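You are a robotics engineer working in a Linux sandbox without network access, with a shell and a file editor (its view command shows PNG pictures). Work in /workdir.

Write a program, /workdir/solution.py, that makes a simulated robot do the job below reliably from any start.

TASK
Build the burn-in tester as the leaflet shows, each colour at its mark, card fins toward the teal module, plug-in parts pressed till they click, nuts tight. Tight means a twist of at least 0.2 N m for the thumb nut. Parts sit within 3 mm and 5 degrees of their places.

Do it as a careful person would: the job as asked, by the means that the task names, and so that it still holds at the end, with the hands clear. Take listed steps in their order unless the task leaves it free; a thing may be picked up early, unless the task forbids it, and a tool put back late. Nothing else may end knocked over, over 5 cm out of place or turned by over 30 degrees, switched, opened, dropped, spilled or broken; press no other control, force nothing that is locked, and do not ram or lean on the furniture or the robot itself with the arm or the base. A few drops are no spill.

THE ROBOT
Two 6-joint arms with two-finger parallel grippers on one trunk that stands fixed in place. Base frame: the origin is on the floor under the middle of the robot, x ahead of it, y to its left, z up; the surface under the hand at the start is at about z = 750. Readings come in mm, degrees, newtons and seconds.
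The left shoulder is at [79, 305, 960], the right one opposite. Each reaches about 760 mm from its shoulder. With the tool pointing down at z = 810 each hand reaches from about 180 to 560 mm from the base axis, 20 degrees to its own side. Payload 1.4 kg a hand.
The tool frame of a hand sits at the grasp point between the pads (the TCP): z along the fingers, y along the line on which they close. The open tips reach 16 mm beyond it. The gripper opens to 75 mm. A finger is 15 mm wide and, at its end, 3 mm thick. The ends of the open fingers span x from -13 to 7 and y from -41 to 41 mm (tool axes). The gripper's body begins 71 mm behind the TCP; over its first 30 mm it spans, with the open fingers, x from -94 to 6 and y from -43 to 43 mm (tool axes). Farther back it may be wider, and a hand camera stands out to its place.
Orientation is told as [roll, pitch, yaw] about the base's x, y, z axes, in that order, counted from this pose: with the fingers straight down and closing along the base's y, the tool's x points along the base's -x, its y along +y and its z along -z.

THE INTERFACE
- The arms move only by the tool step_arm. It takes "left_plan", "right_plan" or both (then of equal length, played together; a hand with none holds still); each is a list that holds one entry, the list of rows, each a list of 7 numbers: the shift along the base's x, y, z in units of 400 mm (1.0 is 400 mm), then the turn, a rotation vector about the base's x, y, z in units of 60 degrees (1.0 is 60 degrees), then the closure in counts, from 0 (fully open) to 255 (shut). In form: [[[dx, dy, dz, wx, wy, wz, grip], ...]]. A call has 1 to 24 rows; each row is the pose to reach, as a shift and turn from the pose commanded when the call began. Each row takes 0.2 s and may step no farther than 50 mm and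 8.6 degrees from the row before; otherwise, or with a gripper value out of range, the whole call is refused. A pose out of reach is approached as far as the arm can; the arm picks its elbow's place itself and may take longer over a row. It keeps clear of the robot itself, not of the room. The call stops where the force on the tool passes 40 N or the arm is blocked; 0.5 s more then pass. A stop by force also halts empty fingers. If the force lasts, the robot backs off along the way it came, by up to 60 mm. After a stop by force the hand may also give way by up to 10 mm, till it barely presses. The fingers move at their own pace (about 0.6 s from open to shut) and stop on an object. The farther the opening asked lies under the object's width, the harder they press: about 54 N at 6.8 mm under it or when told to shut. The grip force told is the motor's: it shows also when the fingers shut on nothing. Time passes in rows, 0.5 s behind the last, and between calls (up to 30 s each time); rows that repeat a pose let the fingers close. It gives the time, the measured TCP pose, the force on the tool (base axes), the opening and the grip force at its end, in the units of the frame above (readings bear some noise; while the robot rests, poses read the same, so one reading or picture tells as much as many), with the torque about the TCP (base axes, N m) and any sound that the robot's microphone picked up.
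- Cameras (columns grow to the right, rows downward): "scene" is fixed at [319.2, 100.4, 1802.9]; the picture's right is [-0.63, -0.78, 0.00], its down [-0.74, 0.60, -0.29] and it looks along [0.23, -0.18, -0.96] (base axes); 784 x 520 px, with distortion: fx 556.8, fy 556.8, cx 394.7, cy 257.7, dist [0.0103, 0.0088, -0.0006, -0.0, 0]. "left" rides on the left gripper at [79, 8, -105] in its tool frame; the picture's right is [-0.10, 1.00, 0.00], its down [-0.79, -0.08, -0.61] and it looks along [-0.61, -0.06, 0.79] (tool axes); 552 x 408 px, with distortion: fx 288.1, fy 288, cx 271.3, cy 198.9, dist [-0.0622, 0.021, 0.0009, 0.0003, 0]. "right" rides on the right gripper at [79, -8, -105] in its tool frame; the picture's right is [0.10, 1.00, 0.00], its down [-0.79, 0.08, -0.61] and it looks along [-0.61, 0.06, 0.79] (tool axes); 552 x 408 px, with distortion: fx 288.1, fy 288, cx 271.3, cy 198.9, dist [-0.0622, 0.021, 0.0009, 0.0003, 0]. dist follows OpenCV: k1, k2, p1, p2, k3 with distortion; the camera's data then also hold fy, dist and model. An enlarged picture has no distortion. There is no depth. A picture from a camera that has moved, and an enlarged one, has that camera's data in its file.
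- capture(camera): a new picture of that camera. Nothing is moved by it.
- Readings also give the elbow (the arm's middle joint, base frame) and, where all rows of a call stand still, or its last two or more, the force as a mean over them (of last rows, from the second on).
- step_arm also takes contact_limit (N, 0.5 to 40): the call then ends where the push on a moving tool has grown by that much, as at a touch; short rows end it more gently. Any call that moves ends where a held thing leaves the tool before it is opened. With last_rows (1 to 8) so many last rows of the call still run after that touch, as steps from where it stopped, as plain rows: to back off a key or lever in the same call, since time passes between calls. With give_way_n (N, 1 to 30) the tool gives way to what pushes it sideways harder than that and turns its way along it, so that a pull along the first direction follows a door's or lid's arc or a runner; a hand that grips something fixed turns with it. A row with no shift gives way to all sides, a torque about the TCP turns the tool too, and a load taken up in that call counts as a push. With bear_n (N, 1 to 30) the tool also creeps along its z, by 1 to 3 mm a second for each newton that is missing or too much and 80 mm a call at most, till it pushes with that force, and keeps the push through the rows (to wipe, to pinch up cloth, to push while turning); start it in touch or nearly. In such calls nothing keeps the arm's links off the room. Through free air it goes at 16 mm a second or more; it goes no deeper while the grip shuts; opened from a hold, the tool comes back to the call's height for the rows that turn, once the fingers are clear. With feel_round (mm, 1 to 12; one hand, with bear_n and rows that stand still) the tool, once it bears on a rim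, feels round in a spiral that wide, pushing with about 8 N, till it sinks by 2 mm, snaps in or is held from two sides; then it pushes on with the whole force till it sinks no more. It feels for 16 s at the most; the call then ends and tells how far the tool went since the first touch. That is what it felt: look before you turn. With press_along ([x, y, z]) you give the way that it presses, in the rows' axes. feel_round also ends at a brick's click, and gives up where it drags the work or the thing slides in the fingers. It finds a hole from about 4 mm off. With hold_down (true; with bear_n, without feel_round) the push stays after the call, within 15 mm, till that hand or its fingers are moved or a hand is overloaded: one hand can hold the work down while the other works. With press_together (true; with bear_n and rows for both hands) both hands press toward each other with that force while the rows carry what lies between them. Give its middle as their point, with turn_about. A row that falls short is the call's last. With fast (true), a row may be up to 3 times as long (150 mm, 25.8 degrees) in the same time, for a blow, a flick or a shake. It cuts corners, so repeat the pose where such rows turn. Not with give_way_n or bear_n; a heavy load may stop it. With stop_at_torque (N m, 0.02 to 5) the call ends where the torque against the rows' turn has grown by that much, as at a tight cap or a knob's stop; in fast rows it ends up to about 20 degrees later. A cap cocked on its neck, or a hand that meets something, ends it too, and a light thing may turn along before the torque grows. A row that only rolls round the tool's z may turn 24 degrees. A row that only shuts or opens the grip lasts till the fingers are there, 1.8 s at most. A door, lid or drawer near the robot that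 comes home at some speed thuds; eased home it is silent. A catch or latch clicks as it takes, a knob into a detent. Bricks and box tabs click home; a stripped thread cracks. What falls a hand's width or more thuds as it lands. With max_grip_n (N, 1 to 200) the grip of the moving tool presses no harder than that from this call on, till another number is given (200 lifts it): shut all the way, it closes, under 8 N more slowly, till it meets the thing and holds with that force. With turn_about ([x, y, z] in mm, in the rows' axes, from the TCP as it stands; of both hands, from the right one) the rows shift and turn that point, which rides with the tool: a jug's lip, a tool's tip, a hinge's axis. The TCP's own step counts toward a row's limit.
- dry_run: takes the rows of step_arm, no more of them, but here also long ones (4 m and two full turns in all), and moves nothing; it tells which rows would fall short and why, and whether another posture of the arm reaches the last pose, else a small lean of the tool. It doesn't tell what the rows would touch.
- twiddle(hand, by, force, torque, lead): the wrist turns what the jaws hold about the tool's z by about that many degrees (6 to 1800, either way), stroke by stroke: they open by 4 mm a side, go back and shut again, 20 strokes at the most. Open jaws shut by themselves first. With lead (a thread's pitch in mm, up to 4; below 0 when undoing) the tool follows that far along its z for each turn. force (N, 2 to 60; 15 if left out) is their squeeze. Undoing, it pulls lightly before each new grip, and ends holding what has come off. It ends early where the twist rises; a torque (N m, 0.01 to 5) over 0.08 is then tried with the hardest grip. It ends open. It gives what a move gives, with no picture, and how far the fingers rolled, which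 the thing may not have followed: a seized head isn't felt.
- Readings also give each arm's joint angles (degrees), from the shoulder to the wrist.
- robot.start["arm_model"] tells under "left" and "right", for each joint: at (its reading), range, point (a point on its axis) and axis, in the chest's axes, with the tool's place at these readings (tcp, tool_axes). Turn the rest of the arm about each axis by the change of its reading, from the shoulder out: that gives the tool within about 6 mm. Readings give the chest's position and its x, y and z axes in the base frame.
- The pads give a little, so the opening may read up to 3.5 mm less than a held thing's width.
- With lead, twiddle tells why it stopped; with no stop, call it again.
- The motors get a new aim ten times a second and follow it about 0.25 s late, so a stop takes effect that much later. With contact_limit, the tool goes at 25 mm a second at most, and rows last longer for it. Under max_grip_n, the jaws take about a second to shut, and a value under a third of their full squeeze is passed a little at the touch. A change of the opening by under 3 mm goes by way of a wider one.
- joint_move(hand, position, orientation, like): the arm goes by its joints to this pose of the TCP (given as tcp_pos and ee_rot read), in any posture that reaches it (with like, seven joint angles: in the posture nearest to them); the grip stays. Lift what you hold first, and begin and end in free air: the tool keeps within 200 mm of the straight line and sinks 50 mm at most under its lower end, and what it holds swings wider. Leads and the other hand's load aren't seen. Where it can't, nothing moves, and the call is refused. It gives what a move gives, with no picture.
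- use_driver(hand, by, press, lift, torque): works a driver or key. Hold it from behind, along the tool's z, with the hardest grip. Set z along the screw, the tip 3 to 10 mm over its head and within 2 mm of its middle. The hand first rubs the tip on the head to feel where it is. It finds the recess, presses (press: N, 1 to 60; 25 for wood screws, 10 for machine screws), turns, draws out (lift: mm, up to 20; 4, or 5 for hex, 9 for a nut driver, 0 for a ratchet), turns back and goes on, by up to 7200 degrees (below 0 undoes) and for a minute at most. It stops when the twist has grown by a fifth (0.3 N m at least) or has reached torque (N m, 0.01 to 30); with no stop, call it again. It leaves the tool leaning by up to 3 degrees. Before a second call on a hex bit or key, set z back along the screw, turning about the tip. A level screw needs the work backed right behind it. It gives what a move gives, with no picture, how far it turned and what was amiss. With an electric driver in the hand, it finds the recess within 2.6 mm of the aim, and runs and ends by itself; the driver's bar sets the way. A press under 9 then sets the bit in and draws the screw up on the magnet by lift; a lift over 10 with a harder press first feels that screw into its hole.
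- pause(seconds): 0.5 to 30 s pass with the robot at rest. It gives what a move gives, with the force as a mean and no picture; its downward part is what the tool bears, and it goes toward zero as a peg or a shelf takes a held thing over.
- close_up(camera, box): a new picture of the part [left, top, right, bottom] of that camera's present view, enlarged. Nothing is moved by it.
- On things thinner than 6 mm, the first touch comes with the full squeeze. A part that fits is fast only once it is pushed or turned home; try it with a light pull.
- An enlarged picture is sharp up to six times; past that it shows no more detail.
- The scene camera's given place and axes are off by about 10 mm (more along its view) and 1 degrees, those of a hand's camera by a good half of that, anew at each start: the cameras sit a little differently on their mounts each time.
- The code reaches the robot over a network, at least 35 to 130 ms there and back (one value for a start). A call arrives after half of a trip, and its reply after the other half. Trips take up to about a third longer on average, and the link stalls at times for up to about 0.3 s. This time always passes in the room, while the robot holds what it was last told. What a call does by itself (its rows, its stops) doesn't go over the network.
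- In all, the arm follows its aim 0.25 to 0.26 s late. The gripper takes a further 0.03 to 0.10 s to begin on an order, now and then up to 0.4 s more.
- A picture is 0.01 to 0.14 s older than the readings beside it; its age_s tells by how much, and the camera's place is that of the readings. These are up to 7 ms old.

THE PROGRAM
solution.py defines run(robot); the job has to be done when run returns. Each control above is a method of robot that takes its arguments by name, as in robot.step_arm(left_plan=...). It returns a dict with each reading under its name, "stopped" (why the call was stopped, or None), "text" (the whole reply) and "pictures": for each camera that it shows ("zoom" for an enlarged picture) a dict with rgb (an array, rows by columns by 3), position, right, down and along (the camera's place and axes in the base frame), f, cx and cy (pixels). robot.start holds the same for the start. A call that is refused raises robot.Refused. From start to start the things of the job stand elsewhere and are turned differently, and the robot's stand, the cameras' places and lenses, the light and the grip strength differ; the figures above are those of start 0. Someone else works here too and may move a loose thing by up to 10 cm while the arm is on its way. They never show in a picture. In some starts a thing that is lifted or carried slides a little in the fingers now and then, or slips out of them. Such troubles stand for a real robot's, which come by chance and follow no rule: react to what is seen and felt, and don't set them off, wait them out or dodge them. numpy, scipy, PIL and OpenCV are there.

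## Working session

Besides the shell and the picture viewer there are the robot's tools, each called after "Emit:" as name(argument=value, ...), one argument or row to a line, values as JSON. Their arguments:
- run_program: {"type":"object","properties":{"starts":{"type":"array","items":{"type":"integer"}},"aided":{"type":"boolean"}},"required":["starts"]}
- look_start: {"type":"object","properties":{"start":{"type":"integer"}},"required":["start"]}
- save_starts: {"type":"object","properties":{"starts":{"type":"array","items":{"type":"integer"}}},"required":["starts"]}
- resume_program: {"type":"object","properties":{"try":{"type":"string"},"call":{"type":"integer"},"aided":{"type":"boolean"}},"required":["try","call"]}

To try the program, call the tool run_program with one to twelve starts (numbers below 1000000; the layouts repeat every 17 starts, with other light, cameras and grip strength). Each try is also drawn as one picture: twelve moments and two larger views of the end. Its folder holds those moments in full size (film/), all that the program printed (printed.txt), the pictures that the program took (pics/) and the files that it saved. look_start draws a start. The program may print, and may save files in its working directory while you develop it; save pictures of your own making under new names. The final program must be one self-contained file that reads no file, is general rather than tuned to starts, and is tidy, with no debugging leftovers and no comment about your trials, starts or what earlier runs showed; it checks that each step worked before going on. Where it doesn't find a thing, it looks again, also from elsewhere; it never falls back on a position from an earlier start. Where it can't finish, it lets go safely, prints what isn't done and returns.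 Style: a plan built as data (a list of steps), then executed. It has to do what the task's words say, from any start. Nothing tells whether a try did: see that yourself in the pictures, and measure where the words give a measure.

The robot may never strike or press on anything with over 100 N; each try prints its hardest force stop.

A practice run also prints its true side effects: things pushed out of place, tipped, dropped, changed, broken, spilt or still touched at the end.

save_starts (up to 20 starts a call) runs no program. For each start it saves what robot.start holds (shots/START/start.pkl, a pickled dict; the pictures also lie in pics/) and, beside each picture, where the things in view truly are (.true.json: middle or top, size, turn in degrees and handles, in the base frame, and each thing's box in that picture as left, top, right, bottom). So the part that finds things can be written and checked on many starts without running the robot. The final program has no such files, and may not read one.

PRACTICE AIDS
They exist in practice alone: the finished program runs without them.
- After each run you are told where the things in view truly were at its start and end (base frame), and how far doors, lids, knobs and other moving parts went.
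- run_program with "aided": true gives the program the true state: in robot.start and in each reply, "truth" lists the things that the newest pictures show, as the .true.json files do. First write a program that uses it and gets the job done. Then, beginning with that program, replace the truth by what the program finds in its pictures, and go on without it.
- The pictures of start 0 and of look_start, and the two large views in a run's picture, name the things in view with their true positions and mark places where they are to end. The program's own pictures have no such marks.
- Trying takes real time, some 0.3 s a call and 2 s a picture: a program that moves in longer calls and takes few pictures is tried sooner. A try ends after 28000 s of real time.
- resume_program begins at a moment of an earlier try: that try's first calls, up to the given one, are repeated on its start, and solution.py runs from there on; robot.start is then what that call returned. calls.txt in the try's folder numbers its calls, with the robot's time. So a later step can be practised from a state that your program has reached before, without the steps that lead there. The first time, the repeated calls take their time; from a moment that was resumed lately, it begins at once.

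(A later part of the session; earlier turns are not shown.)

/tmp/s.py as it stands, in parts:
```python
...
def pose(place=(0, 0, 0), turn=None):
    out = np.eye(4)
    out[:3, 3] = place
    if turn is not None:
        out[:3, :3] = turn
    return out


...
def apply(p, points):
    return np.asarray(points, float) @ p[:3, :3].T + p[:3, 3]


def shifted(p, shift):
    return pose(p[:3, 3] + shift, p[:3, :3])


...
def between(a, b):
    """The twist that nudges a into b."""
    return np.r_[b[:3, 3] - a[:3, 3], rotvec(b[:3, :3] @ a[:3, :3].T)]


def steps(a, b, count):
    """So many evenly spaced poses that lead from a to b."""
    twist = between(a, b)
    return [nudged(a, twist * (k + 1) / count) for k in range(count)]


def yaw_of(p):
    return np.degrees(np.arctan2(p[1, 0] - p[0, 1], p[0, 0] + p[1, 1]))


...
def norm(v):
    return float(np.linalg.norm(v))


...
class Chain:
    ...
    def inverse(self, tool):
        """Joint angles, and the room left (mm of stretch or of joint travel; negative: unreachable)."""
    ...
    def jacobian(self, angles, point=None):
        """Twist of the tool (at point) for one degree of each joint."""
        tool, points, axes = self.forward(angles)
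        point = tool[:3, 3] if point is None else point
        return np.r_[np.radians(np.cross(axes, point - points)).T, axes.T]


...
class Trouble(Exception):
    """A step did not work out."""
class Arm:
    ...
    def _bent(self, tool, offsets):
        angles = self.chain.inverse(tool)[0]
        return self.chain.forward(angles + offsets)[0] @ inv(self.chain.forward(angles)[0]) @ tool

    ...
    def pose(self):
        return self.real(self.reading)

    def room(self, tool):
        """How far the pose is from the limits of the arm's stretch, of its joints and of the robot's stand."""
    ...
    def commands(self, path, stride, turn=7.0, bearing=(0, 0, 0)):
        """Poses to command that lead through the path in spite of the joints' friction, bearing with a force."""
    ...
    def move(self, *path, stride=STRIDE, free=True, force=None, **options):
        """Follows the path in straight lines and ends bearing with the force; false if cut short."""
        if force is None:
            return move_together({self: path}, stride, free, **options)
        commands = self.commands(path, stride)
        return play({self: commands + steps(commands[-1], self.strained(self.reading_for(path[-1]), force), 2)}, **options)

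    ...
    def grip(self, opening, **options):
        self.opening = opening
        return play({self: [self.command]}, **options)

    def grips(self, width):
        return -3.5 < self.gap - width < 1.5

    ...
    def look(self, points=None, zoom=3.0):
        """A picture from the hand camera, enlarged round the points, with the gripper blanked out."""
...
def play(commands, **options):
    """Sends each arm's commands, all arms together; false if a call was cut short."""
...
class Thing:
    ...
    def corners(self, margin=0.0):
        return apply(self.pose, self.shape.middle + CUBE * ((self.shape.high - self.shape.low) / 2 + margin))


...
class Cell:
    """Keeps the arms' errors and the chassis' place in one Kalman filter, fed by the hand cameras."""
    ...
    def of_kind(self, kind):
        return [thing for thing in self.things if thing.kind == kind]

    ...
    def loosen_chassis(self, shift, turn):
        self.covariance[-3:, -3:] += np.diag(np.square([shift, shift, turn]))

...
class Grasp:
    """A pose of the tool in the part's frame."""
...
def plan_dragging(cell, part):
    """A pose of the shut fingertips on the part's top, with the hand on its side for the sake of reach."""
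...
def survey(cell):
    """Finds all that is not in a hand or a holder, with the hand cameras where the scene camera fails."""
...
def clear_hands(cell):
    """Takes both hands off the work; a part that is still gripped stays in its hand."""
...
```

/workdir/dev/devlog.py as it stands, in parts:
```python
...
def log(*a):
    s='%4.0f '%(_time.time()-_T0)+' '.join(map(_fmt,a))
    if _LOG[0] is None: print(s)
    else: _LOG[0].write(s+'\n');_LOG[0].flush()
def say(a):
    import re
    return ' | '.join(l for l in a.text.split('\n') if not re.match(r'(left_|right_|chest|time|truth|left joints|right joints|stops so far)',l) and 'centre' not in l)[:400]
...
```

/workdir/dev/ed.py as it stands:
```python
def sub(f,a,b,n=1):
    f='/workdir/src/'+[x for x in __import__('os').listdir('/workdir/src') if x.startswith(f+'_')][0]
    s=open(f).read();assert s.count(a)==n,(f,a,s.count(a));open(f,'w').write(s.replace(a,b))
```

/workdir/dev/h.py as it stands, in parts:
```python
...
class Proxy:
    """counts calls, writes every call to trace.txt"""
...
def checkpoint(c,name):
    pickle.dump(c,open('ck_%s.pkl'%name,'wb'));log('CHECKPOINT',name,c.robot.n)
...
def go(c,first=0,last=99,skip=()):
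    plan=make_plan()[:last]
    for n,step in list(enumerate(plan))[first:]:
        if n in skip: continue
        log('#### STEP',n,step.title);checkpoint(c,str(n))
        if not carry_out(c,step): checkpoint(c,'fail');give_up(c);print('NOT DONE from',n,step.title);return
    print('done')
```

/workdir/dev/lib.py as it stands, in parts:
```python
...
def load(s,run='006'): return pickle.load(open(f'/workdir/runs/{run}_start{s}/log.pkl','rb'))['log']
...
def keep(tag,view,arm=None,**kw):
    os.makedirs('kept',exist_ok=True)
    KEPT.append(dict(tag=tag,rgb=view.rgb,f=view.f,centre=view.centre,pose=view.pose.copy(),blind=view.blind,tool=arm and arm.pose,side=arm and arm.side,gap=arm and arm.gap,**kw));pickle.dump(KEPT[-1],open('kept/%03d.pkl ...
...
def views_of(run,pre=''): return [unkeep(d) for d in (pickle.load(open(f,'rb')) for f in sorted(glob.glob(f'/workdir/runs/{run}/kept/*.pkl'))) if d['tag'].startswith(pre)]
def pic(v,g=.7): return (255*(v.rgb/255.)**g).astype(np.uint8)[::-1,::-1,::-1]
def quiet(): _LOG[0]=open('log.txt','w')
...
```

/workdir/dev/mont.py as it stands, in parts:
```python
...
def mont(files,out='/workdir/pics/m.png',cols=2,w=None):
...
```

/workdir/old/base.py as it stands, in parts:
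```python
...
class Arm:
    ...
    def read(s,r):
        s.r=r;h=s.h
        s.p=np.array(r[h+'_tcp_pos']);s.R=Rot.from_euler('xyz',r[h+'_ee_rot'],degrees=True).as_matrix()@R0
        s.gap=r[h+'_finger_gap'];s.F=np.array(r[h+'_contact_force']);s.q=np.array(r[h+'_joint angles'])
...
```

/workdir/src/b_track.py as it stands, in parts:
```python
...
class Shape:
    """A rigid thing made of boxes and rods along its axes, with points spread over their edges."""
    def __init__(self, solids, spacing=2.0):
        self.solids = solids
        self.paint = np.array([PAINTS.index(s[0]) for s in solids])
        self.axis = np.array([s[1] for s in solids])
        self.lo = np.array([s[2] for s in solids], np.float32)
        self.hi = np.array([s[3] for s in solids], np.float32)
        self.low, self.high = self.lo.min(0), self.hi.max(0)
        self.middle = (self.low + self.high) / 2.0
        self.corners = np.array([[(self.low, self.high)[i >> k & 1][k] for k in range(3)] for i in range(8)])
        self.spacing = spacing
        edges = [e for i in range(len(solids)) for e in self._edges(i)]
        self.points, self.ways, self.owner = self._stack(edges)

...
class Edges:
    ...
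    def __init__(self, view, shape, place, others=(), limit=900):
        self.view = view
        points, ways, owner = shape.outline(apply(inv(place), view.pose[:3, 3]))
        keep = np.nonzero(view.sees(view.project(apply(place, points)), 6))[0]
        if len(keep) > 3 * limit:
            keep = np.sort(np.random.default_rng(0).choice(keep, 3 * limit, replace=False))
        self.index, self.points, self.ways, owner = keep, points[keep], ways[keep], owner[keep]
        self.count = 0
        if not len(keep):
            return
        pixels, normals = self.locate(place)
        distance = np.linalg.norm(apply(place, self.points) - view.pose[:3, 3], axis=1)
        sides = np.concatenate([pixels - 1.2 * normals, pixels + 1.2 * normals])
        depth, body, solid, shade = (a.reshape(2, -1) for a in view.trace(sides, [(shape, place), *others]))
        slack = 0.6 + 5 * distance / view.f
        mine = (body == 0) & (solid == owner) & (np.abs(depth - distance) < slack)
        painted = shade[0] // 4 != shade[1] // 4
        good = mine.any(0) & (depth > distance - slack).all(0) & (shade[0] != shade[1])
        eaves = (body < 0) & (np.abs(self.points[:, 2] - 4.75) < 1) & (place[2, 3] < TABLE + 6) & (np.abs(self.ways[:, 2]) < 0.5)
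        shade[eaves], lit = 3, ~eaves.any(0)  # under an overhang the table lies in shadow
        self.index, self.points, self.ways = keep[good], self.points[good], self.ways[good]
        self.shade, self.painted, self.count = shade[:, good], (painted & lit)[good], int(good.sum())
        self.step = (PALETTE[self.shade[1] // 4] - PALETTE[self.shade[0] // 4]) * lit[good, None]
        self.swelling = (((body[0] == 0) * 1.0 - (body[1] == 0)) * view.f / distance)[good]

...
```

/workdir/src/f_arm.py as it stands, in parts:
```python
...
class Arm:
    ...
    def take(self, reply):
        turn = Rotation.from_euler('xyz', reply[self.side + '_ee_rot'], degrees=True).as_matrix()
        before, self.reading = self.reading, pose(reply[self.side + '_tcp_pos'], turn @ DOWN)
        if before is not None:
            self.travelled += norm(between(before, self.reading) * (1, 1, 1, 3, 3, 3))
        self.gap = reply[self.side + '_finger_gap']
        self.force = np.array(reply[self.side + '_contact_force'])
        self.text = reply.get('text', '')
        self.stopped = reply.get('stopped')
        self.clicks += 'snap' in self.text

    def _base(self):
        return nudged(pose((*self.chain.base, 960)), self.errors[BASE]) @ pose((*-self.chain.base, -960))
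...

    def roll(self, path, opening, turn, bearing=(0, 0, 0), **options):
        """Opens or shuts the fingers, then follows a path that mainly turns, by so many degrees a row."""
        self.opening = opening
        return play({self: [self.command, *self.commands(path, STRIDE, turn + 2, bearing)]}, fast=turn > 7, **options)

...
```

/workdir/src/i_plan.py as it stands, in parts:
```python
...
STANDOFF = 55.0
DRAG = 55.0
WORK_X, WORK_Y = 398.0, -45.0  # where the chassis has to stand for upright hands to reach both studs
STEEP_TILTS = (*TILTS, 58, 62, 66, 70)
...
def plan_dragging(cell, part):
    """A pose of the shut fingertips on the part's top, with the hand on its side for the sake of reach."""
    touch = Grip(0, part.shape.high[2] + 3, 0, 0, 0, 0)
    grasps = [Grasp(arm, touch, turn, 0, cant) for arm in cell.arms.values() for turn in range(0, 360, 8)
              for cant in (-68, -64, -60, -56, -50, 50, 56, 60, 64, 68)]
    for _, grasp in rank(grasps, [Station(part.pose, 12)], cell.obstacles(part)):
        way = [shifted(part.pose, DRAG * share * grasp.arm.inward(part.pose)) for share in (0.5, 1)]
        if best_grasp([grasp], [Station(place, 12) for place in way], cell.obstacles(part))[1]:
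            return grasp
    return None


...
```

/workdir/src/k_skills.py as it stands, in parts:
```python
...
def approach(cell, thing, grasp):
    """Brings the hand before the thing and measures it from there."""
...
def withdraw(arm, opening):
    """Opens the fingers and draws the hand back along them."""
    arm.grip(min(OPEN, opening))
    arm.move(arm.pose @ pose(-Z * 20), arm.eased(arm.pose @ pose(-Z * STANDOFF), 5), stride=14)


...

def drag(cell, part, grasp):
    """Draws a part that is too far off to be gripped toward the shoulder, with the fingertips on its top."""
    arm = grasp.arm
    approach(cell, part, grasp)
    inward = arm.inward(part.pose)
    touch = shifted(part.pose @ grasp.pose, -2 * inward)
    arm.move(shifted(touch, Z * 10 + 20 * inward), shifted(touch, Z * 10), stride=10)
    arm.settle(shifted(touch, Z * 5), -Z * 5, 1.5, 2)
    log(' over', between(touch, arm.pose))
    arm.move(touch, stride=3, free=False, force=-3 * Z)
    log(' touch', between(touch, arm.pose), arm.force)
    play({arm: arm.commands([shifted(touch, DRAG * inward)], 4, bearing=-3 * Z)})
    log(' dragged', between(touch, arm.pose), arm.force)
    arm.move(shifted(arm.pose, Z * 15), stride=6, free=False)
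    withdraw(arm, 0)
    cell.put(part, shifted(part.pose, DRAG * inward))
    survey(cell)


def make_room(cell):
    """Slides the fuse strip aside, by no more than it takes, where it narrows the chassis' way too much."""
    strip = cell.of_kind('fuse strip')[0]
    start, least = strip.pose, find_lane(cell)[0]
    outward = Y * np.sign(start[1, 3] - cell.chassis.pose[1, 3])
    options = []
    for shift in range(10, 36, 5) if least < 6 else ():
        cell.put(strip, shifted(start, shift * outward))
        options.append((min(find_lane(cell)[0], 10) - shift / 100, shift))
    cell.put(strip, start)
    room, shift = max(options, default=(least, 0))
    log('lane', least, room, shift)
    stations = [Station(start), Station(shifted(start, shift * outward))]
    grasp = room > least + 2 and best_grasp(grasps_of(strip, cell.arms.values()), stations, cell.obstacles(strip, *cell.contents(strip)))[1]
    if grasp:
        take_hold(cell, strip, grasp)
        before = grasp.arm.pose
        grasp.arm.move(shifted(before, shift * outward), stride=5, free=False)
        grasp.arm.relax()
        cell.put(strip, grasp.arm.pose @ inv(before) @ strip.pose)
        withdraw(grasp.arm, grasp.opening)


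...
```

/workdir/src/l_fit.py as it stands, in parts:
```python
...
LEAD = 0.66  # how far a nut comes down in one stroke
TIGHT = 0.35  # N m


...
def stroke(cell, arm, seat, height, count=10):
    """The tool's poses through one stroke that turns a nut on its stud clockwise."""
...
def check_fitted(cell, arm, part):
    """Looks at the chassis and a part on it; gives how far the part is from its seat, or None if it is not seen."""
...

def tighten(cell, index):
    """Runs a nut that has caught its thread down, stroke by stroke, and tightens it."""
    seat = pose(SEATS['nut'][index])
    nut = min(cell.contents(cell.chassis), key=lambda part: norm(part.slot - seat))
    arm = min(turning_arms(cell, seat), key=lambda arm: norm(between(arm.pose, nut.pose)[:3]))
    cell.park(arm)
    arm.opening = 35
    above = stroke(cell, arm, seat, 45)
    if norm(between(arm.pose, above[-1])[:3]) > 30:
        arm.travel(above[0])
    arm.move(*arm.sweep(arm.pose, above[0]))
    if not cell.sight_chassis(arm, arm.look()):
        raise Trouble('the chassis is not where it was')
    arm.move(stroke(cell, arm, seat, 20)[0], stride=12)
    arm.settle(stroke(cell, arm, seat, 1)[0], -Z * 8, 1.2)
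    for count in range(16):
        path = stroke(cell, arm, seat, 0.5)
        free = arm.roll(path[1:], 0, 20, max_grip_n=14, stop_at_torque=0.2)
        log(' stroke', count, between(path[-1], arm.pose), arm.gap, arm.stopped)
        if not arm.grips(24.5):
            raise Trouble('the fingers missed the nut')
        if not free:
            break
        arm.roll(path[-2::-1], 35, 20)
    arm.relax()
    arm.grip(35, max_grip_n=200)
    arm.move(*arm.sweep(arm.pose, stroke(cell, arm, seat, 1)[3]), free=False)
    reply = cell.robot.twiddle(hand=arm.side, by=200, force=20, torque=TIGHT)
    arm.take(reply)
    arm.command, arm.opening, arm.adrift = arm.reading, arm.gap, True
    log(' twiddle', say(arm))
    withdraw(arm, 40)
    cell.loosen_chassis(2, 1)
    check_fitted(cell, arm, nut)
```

View /workdir/pics/m.png

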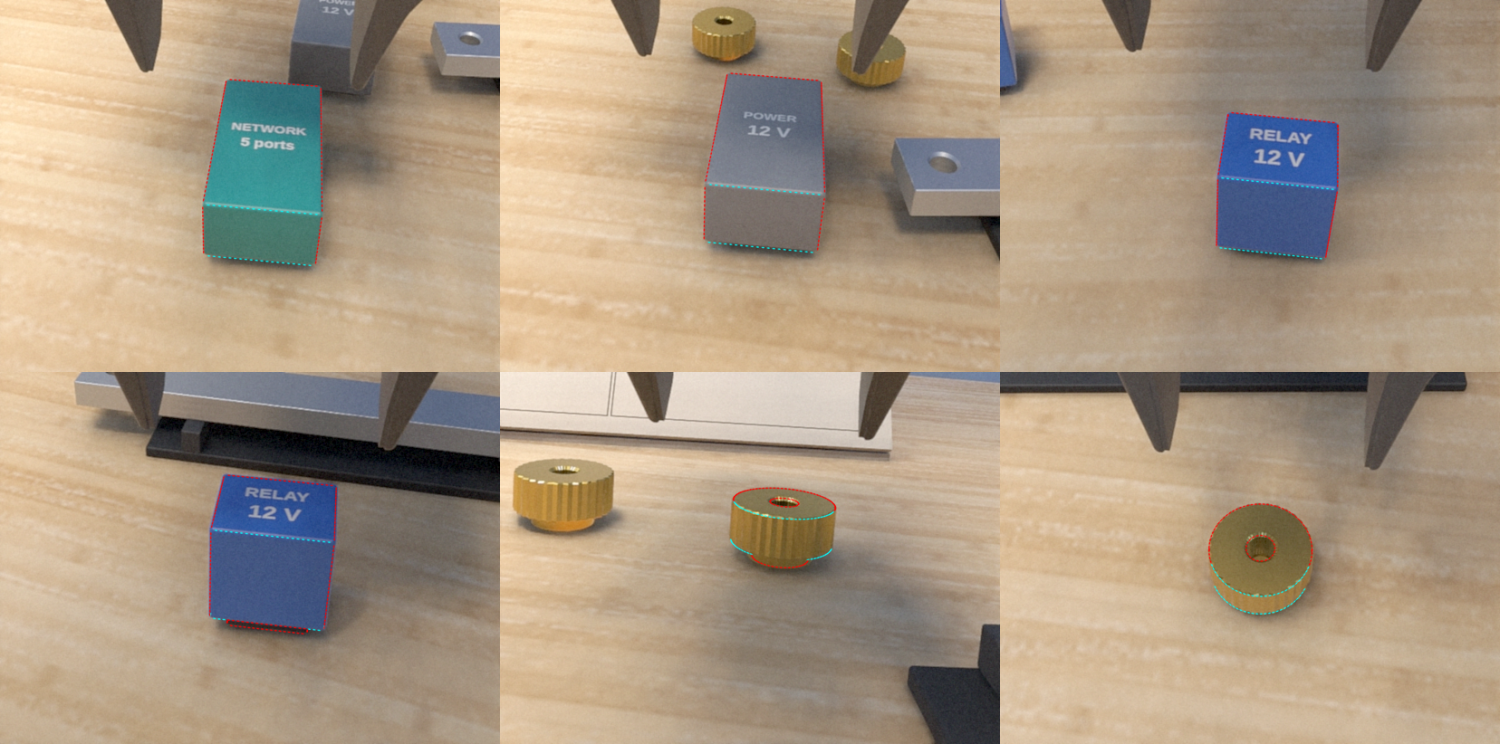

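```bash
cd /workdir/dev; cat > /tmp/e.py <<'E'
from ed import sub
sub('b','''        slack = 0.6 + 5 * distance / view.f
''','''        slack = 0.6 + 5 * distance / view.f + np.sqrt(3 * shape.radius[owner] * distance / view.f)
''')
sub('b','''        self.middle = (self.low + self.high) / 2.0
''','''        self.middle = (self.low + self.high) / 2.0
        self.radius = np.median(self.hi - self.lo, axis=1) / 2 * (self.axis >= 0)
''')
sub('f','''        self.force = np.array(reply[self.side + '_contact_force'])
        self.text = reply.get('text', '')
        self.stopped = reply.get('stopped')
        self.clicks += 'snap' in self.text
''','''        self.force = np.array(reply[self.side + '_contact_force'])
        self.torque = np.array(reply[self.side + '_torque'])
        self.text = reply.get('text', '')
        self.stopped = reply.get('stopped')
        self.clicks += 'snap' in self.text
''')
sub('f','''    def roll(self, path''','''    def twist(self, torque):
        """Adds so much torque about the upright, in N m, to what the hand bears with."""
        axes = self.chain.jacobian(self.chain.inverse(self.command)[0])[5]
        return play({self: steps(self.command, self._bent(self.command, 1000 * torque * axes / STIFFNESS), 2)})

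    def roll(self, path''')
sub('l','''TIGHT = 0.35  # N m
''','''TIGHT = 0.4  # N m, with room for the friction in the reading
''')
sub('l','''def tighten(cell, index):''','''def twist_home(arm):
    """Turns the gripped nut on in small steps with the hardest grip; true once it withstands the full twist."""
    arm.grip(0, max_grip_n=200)
    for _ in range(12):
        log('  twist', yaw_of(arm.pose @ pose(turn=DOWN)), arm.torque, arm.force, arm.gap)
        if arm.torque[2] >= TIGHT or arm.room(arm.pose) < 16:
            break
        arm.twist(max(-0.4, arm.torque[2] - TIGHT - 0.06))
    tight = arm.torque[2] >= TIGHT
    arm.twist(arm.torque[2])
    log('  eased', yaw_of(arm.pose @ pose(turn=DOWN)), arm.torque, arm.force, arm.gap, say(arm))
    return tight


def tighten(cell, index):''')
s=open('/workdir/src/l_fit.py').read()
a=s.index("    for count in range(16):\n        path = stroke")
s=s[:a]+'''    for count in range(16):
        path = stroke(cell, arm, seat, 0.5)
        free = arm.roll(path[1:], 0, 20, max_grip_n=14, stop_at_torque=0.2)
        log(' stroke', count, between(path[-1], arm.pose), arm.gap, arm.stopped)
        if not arm.grips(24.5):
            raise Trouble('the fingers missed the nut')
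        if not free and twist_home(arm):
            break
        done = np.argmin([norm(between(tool, arm.pose)) for tool in path])
        arm.roll(path[max(done - 1, 0)::-1], 35, 20)
    else:
        raise Trouble('the nut does not get tight')
    withdraw(arm, 40)
    cell.loosen_chassis(2, 1)
    check_fitted(cell, arm, nut)
'''
open('/workdir/src/l_fit.py','w').write(s)
sub('i','''    """A pose of the shut fingertips on the part's top, with the hand on its side for the sake of reach."""
    touch = Grip(0, part.shape.high[2] + 3, 0, 0, 0, 0)
    grasps = [Grasp(arm, touch, turn, 0, cant) for arm in cell.arms.values() for turn in range(0, 360, 8)
              for cant in (-68, -64, -60, -56, -50, 50, 56, 60, 64, 68)]
''','''    """A grasp on the near edge of a nut's rim, with the hand on its side for the sake of reach."""
    grasps = [Grasp(arm, PINCH, turn, 0, cant) for arm in cell.arms.values() for turn in range(0, 360, 4) for cant in PINCH.cants]
''')
sub('i','''DRAG = 55.0
''','''DRAG = 65.0
PINCH = Grip(0, 8.4, 10, 8, 0, -6, (-64, 64))
''')
s=open('/workdir/src/k_skills.py').read()
a,b=s.index("def drag("),s.index("def make_room")
s=s[:a]+'''def drag(cell, nut, grasp):
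    """Slips one finger under the rim of a nut that is too far off to be gripped, pinches it and draws it nearer."""
    arm = grasp.arm
    approach(cell, nut, grasp)
    goal, inward = nut.pose @ grasp.pose, arm.inward(nut.pose)
    back = goal[:3, 2] * (-1, -1, 0) / norm(goal[:2, 2])
    arm.move(shifted(goal, 20 * back + 12 * Z), shifted(goal, 12 * back + 6 * Z), stride=10)
    log(' over', between(goal, arm.pose))
    arm.move(shifted(goal, 10 * back), stride=3, free=False, force=-1.5 * Z)
    log(' touch', between(goal, arm.pose), arm.force)
    play({arm: arm.commands([shifted(goal, -3 * back)], 2, bearing=-1.5 * Z)})
    log(' under', between(goal, arm.pose), arm.force)
    keep('pinch', arm.look(nut.corners(10)))
    arm.grip(0, max_grip_n=20)
    log(' pinched', between(goal, arm.pose), arm.force, arm.gap)
    keep('pinch', arm.look(nut.corners(10)))
    if arm.gap < grasp.width - 3.5:
        raise Trouble('the fingers missed the nut')
    end = shifted(goal, DRAG * inward)
    arm.move(shifted(goal, 8 * Z), shifted(end, 8 * Z), shifted(end, 3 * Z), stride=5, free=False)
    log(' drawn', between(end, arm.pose), arm.force, arm.gap)
    keep('pinch', arm.look(apply(arm.pose, 20 * CUBE)))
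    arm.grip(grasp.opening + 4)
    arm.move(shifted(end, 12 * back + 2 * Z), stride=3, free=False)
    withdraw(arm, grasp.opening + 4)
    cell.put(nut, shifted(nut.pose, DRAG * inward))


'''+s[b:]
open('/workdir/src/k_skills.py','w').write(s)
E
PYTHONPATH=. python /tmp/e.py; cat > ../solution.py <<'E'
import sys;sys.path.insert(0,'/workdir/dev')
from h import *
import lib
lib.ATTEMPTS=2
def run(robot):
    quiet();c=Cell(Proxy(robot));go(c,0,4);checkpoint(c,'4')
    nut=max(c.of_kind('nut'),key=lambda n:norm(n.pose[:2,3]-c.arms['right'].chain.base))
    g=plan_dragging(c,nut);log('drag',g and (g.arm.side,g.cant))
    try: drag(c,nut,g)
    except Trouble as t: log(t);clear_hands(c)
    keep('pinch',g.arm.look(nut.corners(40)))
    survey(c)
E
cat > t3.py <<'E'
from h import *
c=pickle.load(open('/workdir/runs/027_start0/ck_4.pkl','rb'))
for t in c.things: t.shape=Shape(t.shape.solids,t.shape.spacing)
for n in c.of_kind('nut'):
    t=time.time();g=plan_dragging(c,n);print(g and (g.arm.side,g.cant,g.arm.room(n.pose@g.pose),(n.pose@g.pose)[:3,2]),time.time()-t)
    if g: print(apply(g.pose,[(1,y,16) for y in(-11.5,-9,9)]))
E
python t3.py
```

```text
('right', -64, np.float64(35.75945958885717), array([ 0.85,  0.28, -0.44])) 0.33316731452941895
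[[-0.03 -1.06 21.37]
 [-1.07 -1.4  19.12]
 [-8.57 -3.84  2.94]]
('right', -64, np.float64(34.29214170434), array([ 0.85, -0.28, -0.44])) 0.48417115211486816
[[-0.64 -0.84 21.37]
 [-1.69 -0.5  19.12]
 [-9.19  1.93  2.94]]
```

Emit:
run_program(
  starts=[0,17,34],
)

```text
start 0: the program ran to its end; ended at 158 s after 102 calls; force stops 0; side effects: none; picture: runs/028_start0/film.png
truly, at the start (base frame, mm): retaining bar middle [696.0, -336.0, 766.0], turned -83.0 degrees; fan cartridge middle [590.0, 283.0, 784.0], turned -56.0 degrees; fan cartridge middle [643.0, 203.0, 784.0], turned -56.0 degrees; plug-in relay middle [554.0, -280.0, 767.0], turned -127.0 degrees; plug-in relay middle [562.0, -387.0, 767.0], turned -125.0 degrees; power module middle [614.0, -304.0, 763.0], turned -98.0 degrees; network module middle [619.0, -240.0, 763.0], turned -76.0 degrees; red computer card middle [474.0, 170.0, 786.0], turned -90.0 degrees; yellow computer card middle [473.0, 106.0, 786.0], turned -90.0 degrees; green computer card middle [474.0, 234.0, 786.0], turned -90.0 degrees; white computer card middle [473.0, 138.0, 786.0], turned -90.0 degrees; orange computer card middle [474.0, 202.0, 786.0], turned -90.0 degrees; purple blade fuse middle [479.0, -288.0, 764.0], turned -109.0 degrees; orange blade fuse middle [491.0, -254.0, 764.0], turned -109.0 degrees; orange blade fuse middle [467.0, -322.0, 764.0], turned -109.0 degrees; purple blade fuse middle [444.0, -391.0, 764.0], turned -109.0 degrees
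truly, at the end (base frame, mm): retaining bar middle [696.0, -336.0, 766.0], turned -83.0 degrees; fan cartridge middle [590.0, 283.0, 784.0], turned -56.0 degrees; fan cartridge middle [643.0, 203.0, 784.0], turned -56.0 degrees; plug-in relay middle [554.0, -280.0, 767.0], turned -127.0 degrees; plug-in relay middle [562.0, -387.0, 767.0], turned -125.0 degrees; power module middle [614.0, -304.0, 763.0], turned -98.0 degrees; network module middle [619.0, -240.0, 763.0], turned -76.0 degrees; red computer card middle [474.0, 170.0, 786.0], turned -90.0 degrees; yellow computer card middle [473.0, 106.0, 786.0], turned -90.0 degrees; green computer card middle [474.0, 234.0, 786.0], turned -90.0 degrees; white computer card middle [473.0, 138.0, 786.0], turned -90.0 degrees; orange computer card middle [474.0, 202.0, 786.0], turned -90.0 degrees; purple blade fuse middle [479.0, -288.0, 764.0], turned -109.0 degrees; orange blade fuse middle [491.0, -254.0, 764.0], turned -109.0 degrees; orange blade fuse middle [467.0, -322.0, 764.0], turned -109.0 degrees; purple blade fuse middle [444.0, -391.0, 764.0], turned -109.0 degrees
done

start 17: the program ran to its end; ended at 165 s after 99 calls; force stops 0; side effects: none; picture: runs/028_start17/film.png
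truly, at the start (base frame, mm): retaining bar middle [696.0, -336.0, 766.0], turned -83.0 degrees; fan cartridge middle [590.0, 283.0, 784.0], turned -56.0 degrees; fan cartridge middle [643.0, 203.0, 784.0], turned -56.0 degrees; plug-in relay middle [554.0, -280.0, 767.0], turned -127.0 degrees; plug-in relay middle [562.0, -387.0, 767.0], turned -125.0 degrees; power module middle [614.0, -304.0, 763.0], turned -98.0 degrees; network module middle [619.0, -240.0, 763.0], turned -76.0 degrees; red computer card middle [474.0, 170.0, 786.0], turned -90.0 degrees; yellow computer card middle [473.0, 106.0, 786.0], turned -90.0 degrees; green computer card middle [474.0, 234.0, 786.0], turned -90.0 degrees; white computer card middle [473.0, 138.0, 786.0], turned -90.0 degrees; orange computer card middle [474.0, 202.0, 786.0], turned -90.0 degrees; purple blade fuse middle [479.0, -288.0, 764.0], turned -109.0 degrees; orange blade fuse middle [491.0, -254.0, 764.0], turned -109.0 degrees; orange blade fuse middle [467.0, -322.0, 764.0], turned -109.0 degrees; purple blade fuse middle [444.0, -391.0, 764.0], turned -109.0 degrees
truly, at the end (base frame, mm): retaining bar middle [696.0, -336.0, 766.0], turned -83.0 degrees; fan cartridge middle [590.0, 283.0, 784.0], turned -56.0 degrees; fan cartridge middle [643.0, 203.0, 784.0], turned -56.0 degrees; plug-in relay middle [554.0, -280.0, 767.0], turned -127.0 degrees; plug-in relay middle [562.0, -387.0, 767.0], turned -125.0 degrees; power module middle [614.0, -304.0, 763.0], turned -98.0 degrees; network module middle [619.0, -240.0, 763.0], turned -76.0 degrees; red computer card middle [474.0, 170.0, 786.0], turned -90.0 degrees; yellow computer card middle [473.0, 106.0, 786.0], turned -90.0 degrees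; green computer card middle [474.0, 234.0, 786.0], turned -90.0 degrees; white computer card middle [473.0, 138.0, 786.0], turned -90.0 degrees; orange computer card middle [474.0, 202.0, 786.0], turned -90.0 degrees; purple blade fuse middle [479.0, -288.0, 764.0], turned -109.0 degrees; orange blade fuse middle [491.0, -254.0, 764.0], turned -109.0 degrees; orange blade fuse middle [467.0, -322.0, 764.0], turned -109.0 degrees; purple blade fuse middle [444.0, -391.0, 764.0], turned -109.0 degrees
done

start 34: the program ran to its end; ended at 161 s after 99 calls; force stops 0; side effects: none; picture: runs/028_start34/film.png
truly, at the start (base frame, mm): retaining bar middle [696.0, -336.0, 766.0], turned -83.0 degrees; fan cartridge middle [590.0, 283.0, 784.0], turned -56.0 degrees; fan cartridge middle [643.0, 203.0, 784.0], turned -56.0 degrees; plug-in relay middle [554.0, -280.0, 767.0], turned -127.0 degrees; plug-in relay middle [562.0, -387.0, 767.0], turned -125.0 degrees; power module middle [614.0, -304.0, 763.0], turned -98.0 degrees; network module middle [619.0, -240.0, 763.0], turned -76.0 degrees; red computer card middle [474.0, 170.0, 786.0], turned -90.0 degrees; yellow computer card middle [473.0, 106.0, 786.0], turned -90.0 degrees; green computer card middle [474.0, 234.0, 786.0], turned -90.0 degrees; white computer card middle [473.0, 138.0, 786.0], turned -90.0 degrees; orange computer card middle [474.0, 202.0, 786.0], turned -90.0 degrees; purple blade fuse middle [479.0, -288.0, 764.0], turned -109.0 degrees; orange blade fuse middle [491.0, -254.0, 764.0], turned -109.0 degrees; orange blade fuse middle [467.0, -322.0, 764.0], turned -109.0 degrees; purple blade fuse middle [444.0, -391.0, 764.0], turned -109.0 degrees
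truly, at the end (base frame, mm): retaining bar middle [696.0, -336.0, 766.0], turned -83.0 degrees; fan cartridge middle [590.0, 283.0, 784.0], turned -56.0 degrees; fan cartridge middle [643.0, 203.0, 784.0], turned -56.0 degrees; plug-in relay middle [554.0, -280.0, 767.0], turned -127.0 degrees; plug-in relay middle [562.0, -387.0, 767.0], turned -125.0 degrees; power module middle [614.0, -304.0, 763.0], turned -98.0 degrees; network module middle [619.0, -240.0, 763.0], turned -76.0 degrees; red computer card middle [474.0, 170.0, 786.0], turned -90.0 degrees; yellow computer card middle [473.0, 106.0, 786.0], turned -90.0 degrees; green computer card middle [474.0, 234.0, 786.0], turned -90.0 degrees; white computer card middle [473.0, 138.0, 786.0], turned -90.0 degrees; orange computer card middle [474.0, 202.0, 786.0], turned -90.0 degrees; purple blade fuse middle [479.0, -288.0, 764.0], turned -109.0 degrees; orange blade fuse middle [491.0, -254.0, 764.0], turned -109.0 degrees; orange blade fuse middle [467.0, -322.0, 764.0], turned -109.0 degrees; purple blade fuse middle [444.0, -391.0, 764.0], turned -109.0 degrees
done
```

```bash
cd /workdir; for s in 0 17 34; do sed -n '/ drag /,$p' runs/028_start$s/log.txt | grep -v "locate [^n]" | cut -c1-150; done; cd dev; cat > t2.py <<'E'
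from h import *
ims=[]
for s in(0,17,34): ims+=[np.rot90(pic(v)).copy() for v in views_of('028_start%d'%s,'pinch')]
mont(ims,cols=4,w=300)
E
python t2.py
```

```text
 210 drag ('right', -64)
 218 inspect nut right 0.76 75 [-2.4 3.1 0.8 0.0 -0.1 -0.0]
 220  over [-12.0 -3.4 6.6 -0.1 -0.0 0.1]
 221  touch [-8.9 -5.0 -1.0 0.2 0.3 -0.3] [3.7 1.9 -0.4]
 224  under [1.3 1.3 -1.4 -0.2 0.1 -0.3] [-4.3 -1.4 3.7]
 227  pinched [3.7 2.4 2.3 -0.1 -0.7 -0.3] [-0.9 0.0 2.6] 9.10
 235  drawn [-0.4 0.4 3.2 0.1 -0.4 -0.1] [-2.2 -0.9 2.6] 9.10
 283   locate nut 0.97 0.94 0.97 75 [697.9 -122.9 0.4 0.0 0.0 -0.1]
 287   locate nut 0.93 0.96 0.95 72 [734.9 -213.4 -0.4 0.1 -0.1 -0.3]
 214 drag ('right', -64)
 220   resync [-2.1 -9.1 6.2 -0.2 -0.5 -0.4]
 223 inspect nut right 0.74 75 [0.2 2.1 2.4 0.0 0.0 -0.6]
 224  over [-14.3 -6.8 12.2 0.1 -0.1 -0.2]
 226  touch [-14.8 -6.0 -1.0 -0.2 0.7 -0.1] [10.6 3.0 -3.3]
 229  under [-5.5 -3.7 -1.9 -0.7 1.5 -0.3] [-5.3 -2.1 3.2]
 232  pinched [-4.7 -3.4 -3.1 -0.6 1.2 -0.2] [-1.4 -0.4 0.7] 0.00
 233 the fingers missed the nut
 245   resync [3.6 7.8 -9.5 0.2 -1.1 -0.1]
 286   locate nut 1.00 0.96 0.87 75 [734.1 -212.9 -0.4 0.3 0.3 -0.6]
 290   locate nut 0.98 0.96 0.86 74 [768.8 -98.4 1.9 0.1 0.4 -1.2]
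 204 drag ('right', -64)
 212 inspect nut right 0.77 75 [-3.3 1.6 1.1 0.0 0.1 0.8]
 214  over [-10.9 -2.4 7.4 -0.1 -0.3 0.0]
 216  touch [-9.9 -4.0 -1.7 -0.0 0.3 0.0] [-8.5 -3.0 5.9]
 217  under [2.2 -0.4 -1.8 -0.1 0.2 -0.2] [-5.3 -2.1 3.6]
 221  pinched [4.2 -0.4 2.7 -0.0 -0.3 -0.1] [-0.6 0.6 1.5] 9.10
 228  drawn [0.5 -2.5 3.7 -0.3 -0.0 -0.2] [-0.6 -0.7 1.3] 9.10
 278   locate nut 0.99 0.91 0.80 61 [697.6 -123.2 0.9 0.0 -0.1 1.2]
 281   locate nut 0.96 0.96 0.89 68 [734.5 -211.6 -0.2 -0.1 -0.1 0.7]
```

View /workdir/pics/m.png

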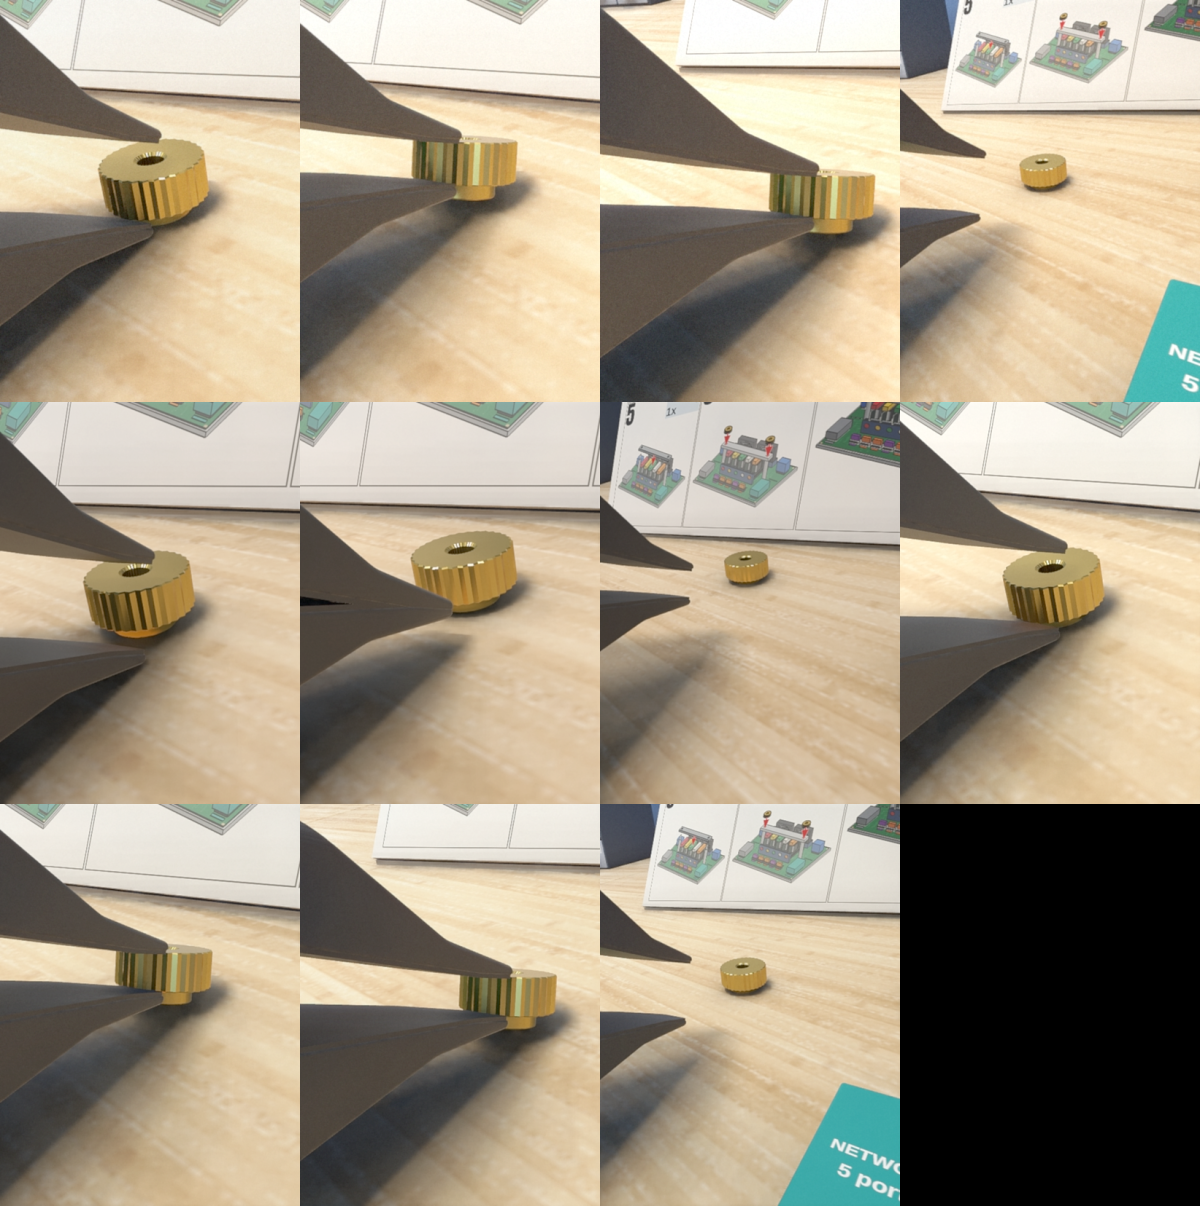

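```bash
cd /workdir; n=$(grep -n "max_grip_n': 20" runs/028_start17/trace.txt | head -1 | cut -d: -f1); sed -n "$((n-11)),$((n+10))p" runs/028_start17/trace.txt | cut -c1-330; grep -c resync runs/027*/log.txt runs/028*/log.txt; grep -h resync runs/027*/log.txt | head -30
```

```text
67 close_up {'camera': 'scene', 'box': [266, 184, 397, 271]} -> 
68 close_up {'camera': 'scene', 'box': [412, 182, 543, 269]} -> 
69 close_up {'camera': 'scene', 'box': [206, 206, 337, 292]} -> 
70 step_arm {'right_plan': '24 rows to [491.0, 237.7, -55.4, -53.3, -58.1, 101.2, 193.8]'} -> t126.6 [696.5, -124.8, 904.5] [-66.2, -3.2, 107.7] F[-3.2, -0.5, 0.5] T[-0.01, -0.02, -0.06] g18.5/0.1 
71 step_arm {'right_plan': '3 rows to [-0.3, -0.1, -107.4, 0.0, 0.0, -0.0, 193.8]'} -> t127.8 [701.1, -119.8, 795.2] [-65.9, -3.0, 107.7] F[1.8, -0.3, 2.4] T[-0.02, 0.13, 0.01] g18.5/0.0 
72 step_arm {'right_plan': '1 rows to [-1.6, -13.1, 10.3, -0.1, -0.7, -0.7, 193.8]'} -> t128.6 [696.6, -131.2, 799.2] [-66.3, -2.9, 107.5] F[5.3, 1.7, -1.9] T[-0.03, 0.11, 0.0] g18.5/0.0 
73 close_up {'camera': 'right', 'box': [179, 55, 363, 191]} -> 
74 step_arm {'right_plan': '6 rows to [35.4, 16.7, -20.4, -0.1, 0.6, -1.1, 193.8]'} -> t130.6 [731.8, -118.4, 792.0] [-66.5, -2.8, 106.5] F[-4.8, -2.3, 1.4] T[0.02, -0.05, 0.01] g18.5/0.1 
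75 step_arm {'right_plan': '7 rows to [-6.0, -0.8, -25.3, -0.8, 3.0, 0.2, 193.8]'} -> t132.6 [731.5, -117.6, 778.7] [-65.6, -2.7, 106.6] F[10.6, 3.0, -3.3] T[-0.02, 0.05, -0.01] g18.3/0.1 
76 step_arm {'right_plan': '10 rows to [12.2, 3.9, -0.4, -0.1, 0.0, 0.1, 193.8]'} -> t135.2 [740.9, -115.3, 777.8] [-64.7, -2.5, 106.3] F[-5.3, -2.1, 3.2] T[0.04, 0.01, 0.02] g18.5/0.1 
77 close_up {'camera': 'right', 'box': [171, 97, 355, 233]} -> 
78 step_arm {'right_plan': '1 rows to [0.0, 0.0, 0.0, 0.0, 0.0, 0.0, 255.0]', 'max_grip_n': 20} -> t136.9 [741.7, -115.0, 776.6] [-65.0, -2.5, 106.4] F[-1.4, -0.4, 0.7] T[0.03, -0.12, -0.03] g0.0/41.0 
79 close_up {'camera': 'right', 'box': [170, 98, 354, 234]} -> 
80 step_arm {'left_plan': '3 rows to [1.8, 0.7, 0.2, 0.4, 0.0, 0.1, 119.0]'} -> t138.2 [206.3, 400.0, 958.8] [0.0, -2.8, 13.0] F[-0.7, -1.3, -2.0] T[0.05, 0.03, 0.03] g39.5/0.0 
81 step_arm {'right_plan': '3 rows to [1.9, -3.1, 20.1, 0.4, -2.1, -0.2, 255.0]'} -> t139.4 [736.3, -116.0, 774.3] [-64.5, -2.4, 106.4] F[1.8, 1.4, 1.9] T[-0.02, 0.09, 0.09] g0.0/41.5 
82 step_arm {'right_plan': '1 rows to [0.0, 0.0, 0.0, 0.0, 0.0, 0.0, 221.0]'} -> t140.4 [737.5, -118.2, 776.8] [-64.8, -2.5, 106.3] F[8.0, 1.9, -3.1] T[-0.02, 0.05, -0.01] g10.1/0.0 
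83 step_arm {'right_plan': '5 rows to [-51.4, -16.5, 27.8, 0.0, -0.1, -0.3, 221.0]'} -> t142.0 [687.1, -134.5, 805.8] [-64.9, -2.5, 106.1] F[3.7, 1.4, -1.5] T[-0.02, 0.01, 0.04] g10.1/0.1 
84 close_up {'camera': 'right', 'box': [118, 0, 442, 239]} -> 
85 step_arm {'right_plan': '24 rows to [-461.4, -236.4, 153.8, 50.3, 55.0, -95.7, 221.0]'} -> t147.8 [228.9, -372.3, 964.5] [-0.7, -4.3, -7.0] F[-0.2, 0.0, 0.0] T[-0.01, -0.07, 0.05] g10.1/0.1 
86 step_arm {'right_plan': '3 rows to [-22.4, 3.8, 3.0, 1.3, 2.6, -5.4, 221.0]'} -> t149.0 [203.9, -368.4, 968.0] [0.2, -1.6, -12.8] F[-1.2, 2.2, -1.4] T[-0.05, -0.03, -0.04] g10.1/0.0 
87 step_arm {'right_plan': '1 rows to [5.9, 7.9, -9.8, 0.1, -1.5, 0.2, 221.0]'} -> t149.8 [209.5, -362.2, 958.5] [0.5, -3.1, -12.9] F[3.7, -0.8, 4.1] T[-0.02, 0.1, -0.04] g10.1/0.0 
88 capture {'camera': 'scene'} -> 
runs/027_start0/log.txt:1
runs/027_start11/log.txt:6
runs/027_start3/log.txt:0
runs/028_start0/log.txt:3
runs/028_start17/log.txt:2
runs/028_start34/log.txt:0
 927   resync [2.4 -1.0 -1.1 -0.6 -0.4 -0.2]
 300   resync [1.3 3.1 4.0 -0.2 0.2 -0.1]
 387   resync [0.3 1.7 2.3 0.4 -0.2 -0.2]
 440   resync [-1.0 -3.3 -0.8 0.1 -0.4 -0.2]
 953   resync [-2.2 -2.1 2.3 -0.2 -0.4 -0.5]
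1100   resync [-1.7 -0.2 2.3 0.1 0.2 -0.4]
1315   resync [-0.1 3.4 -3.7 0.5 0.8 0.4]
```

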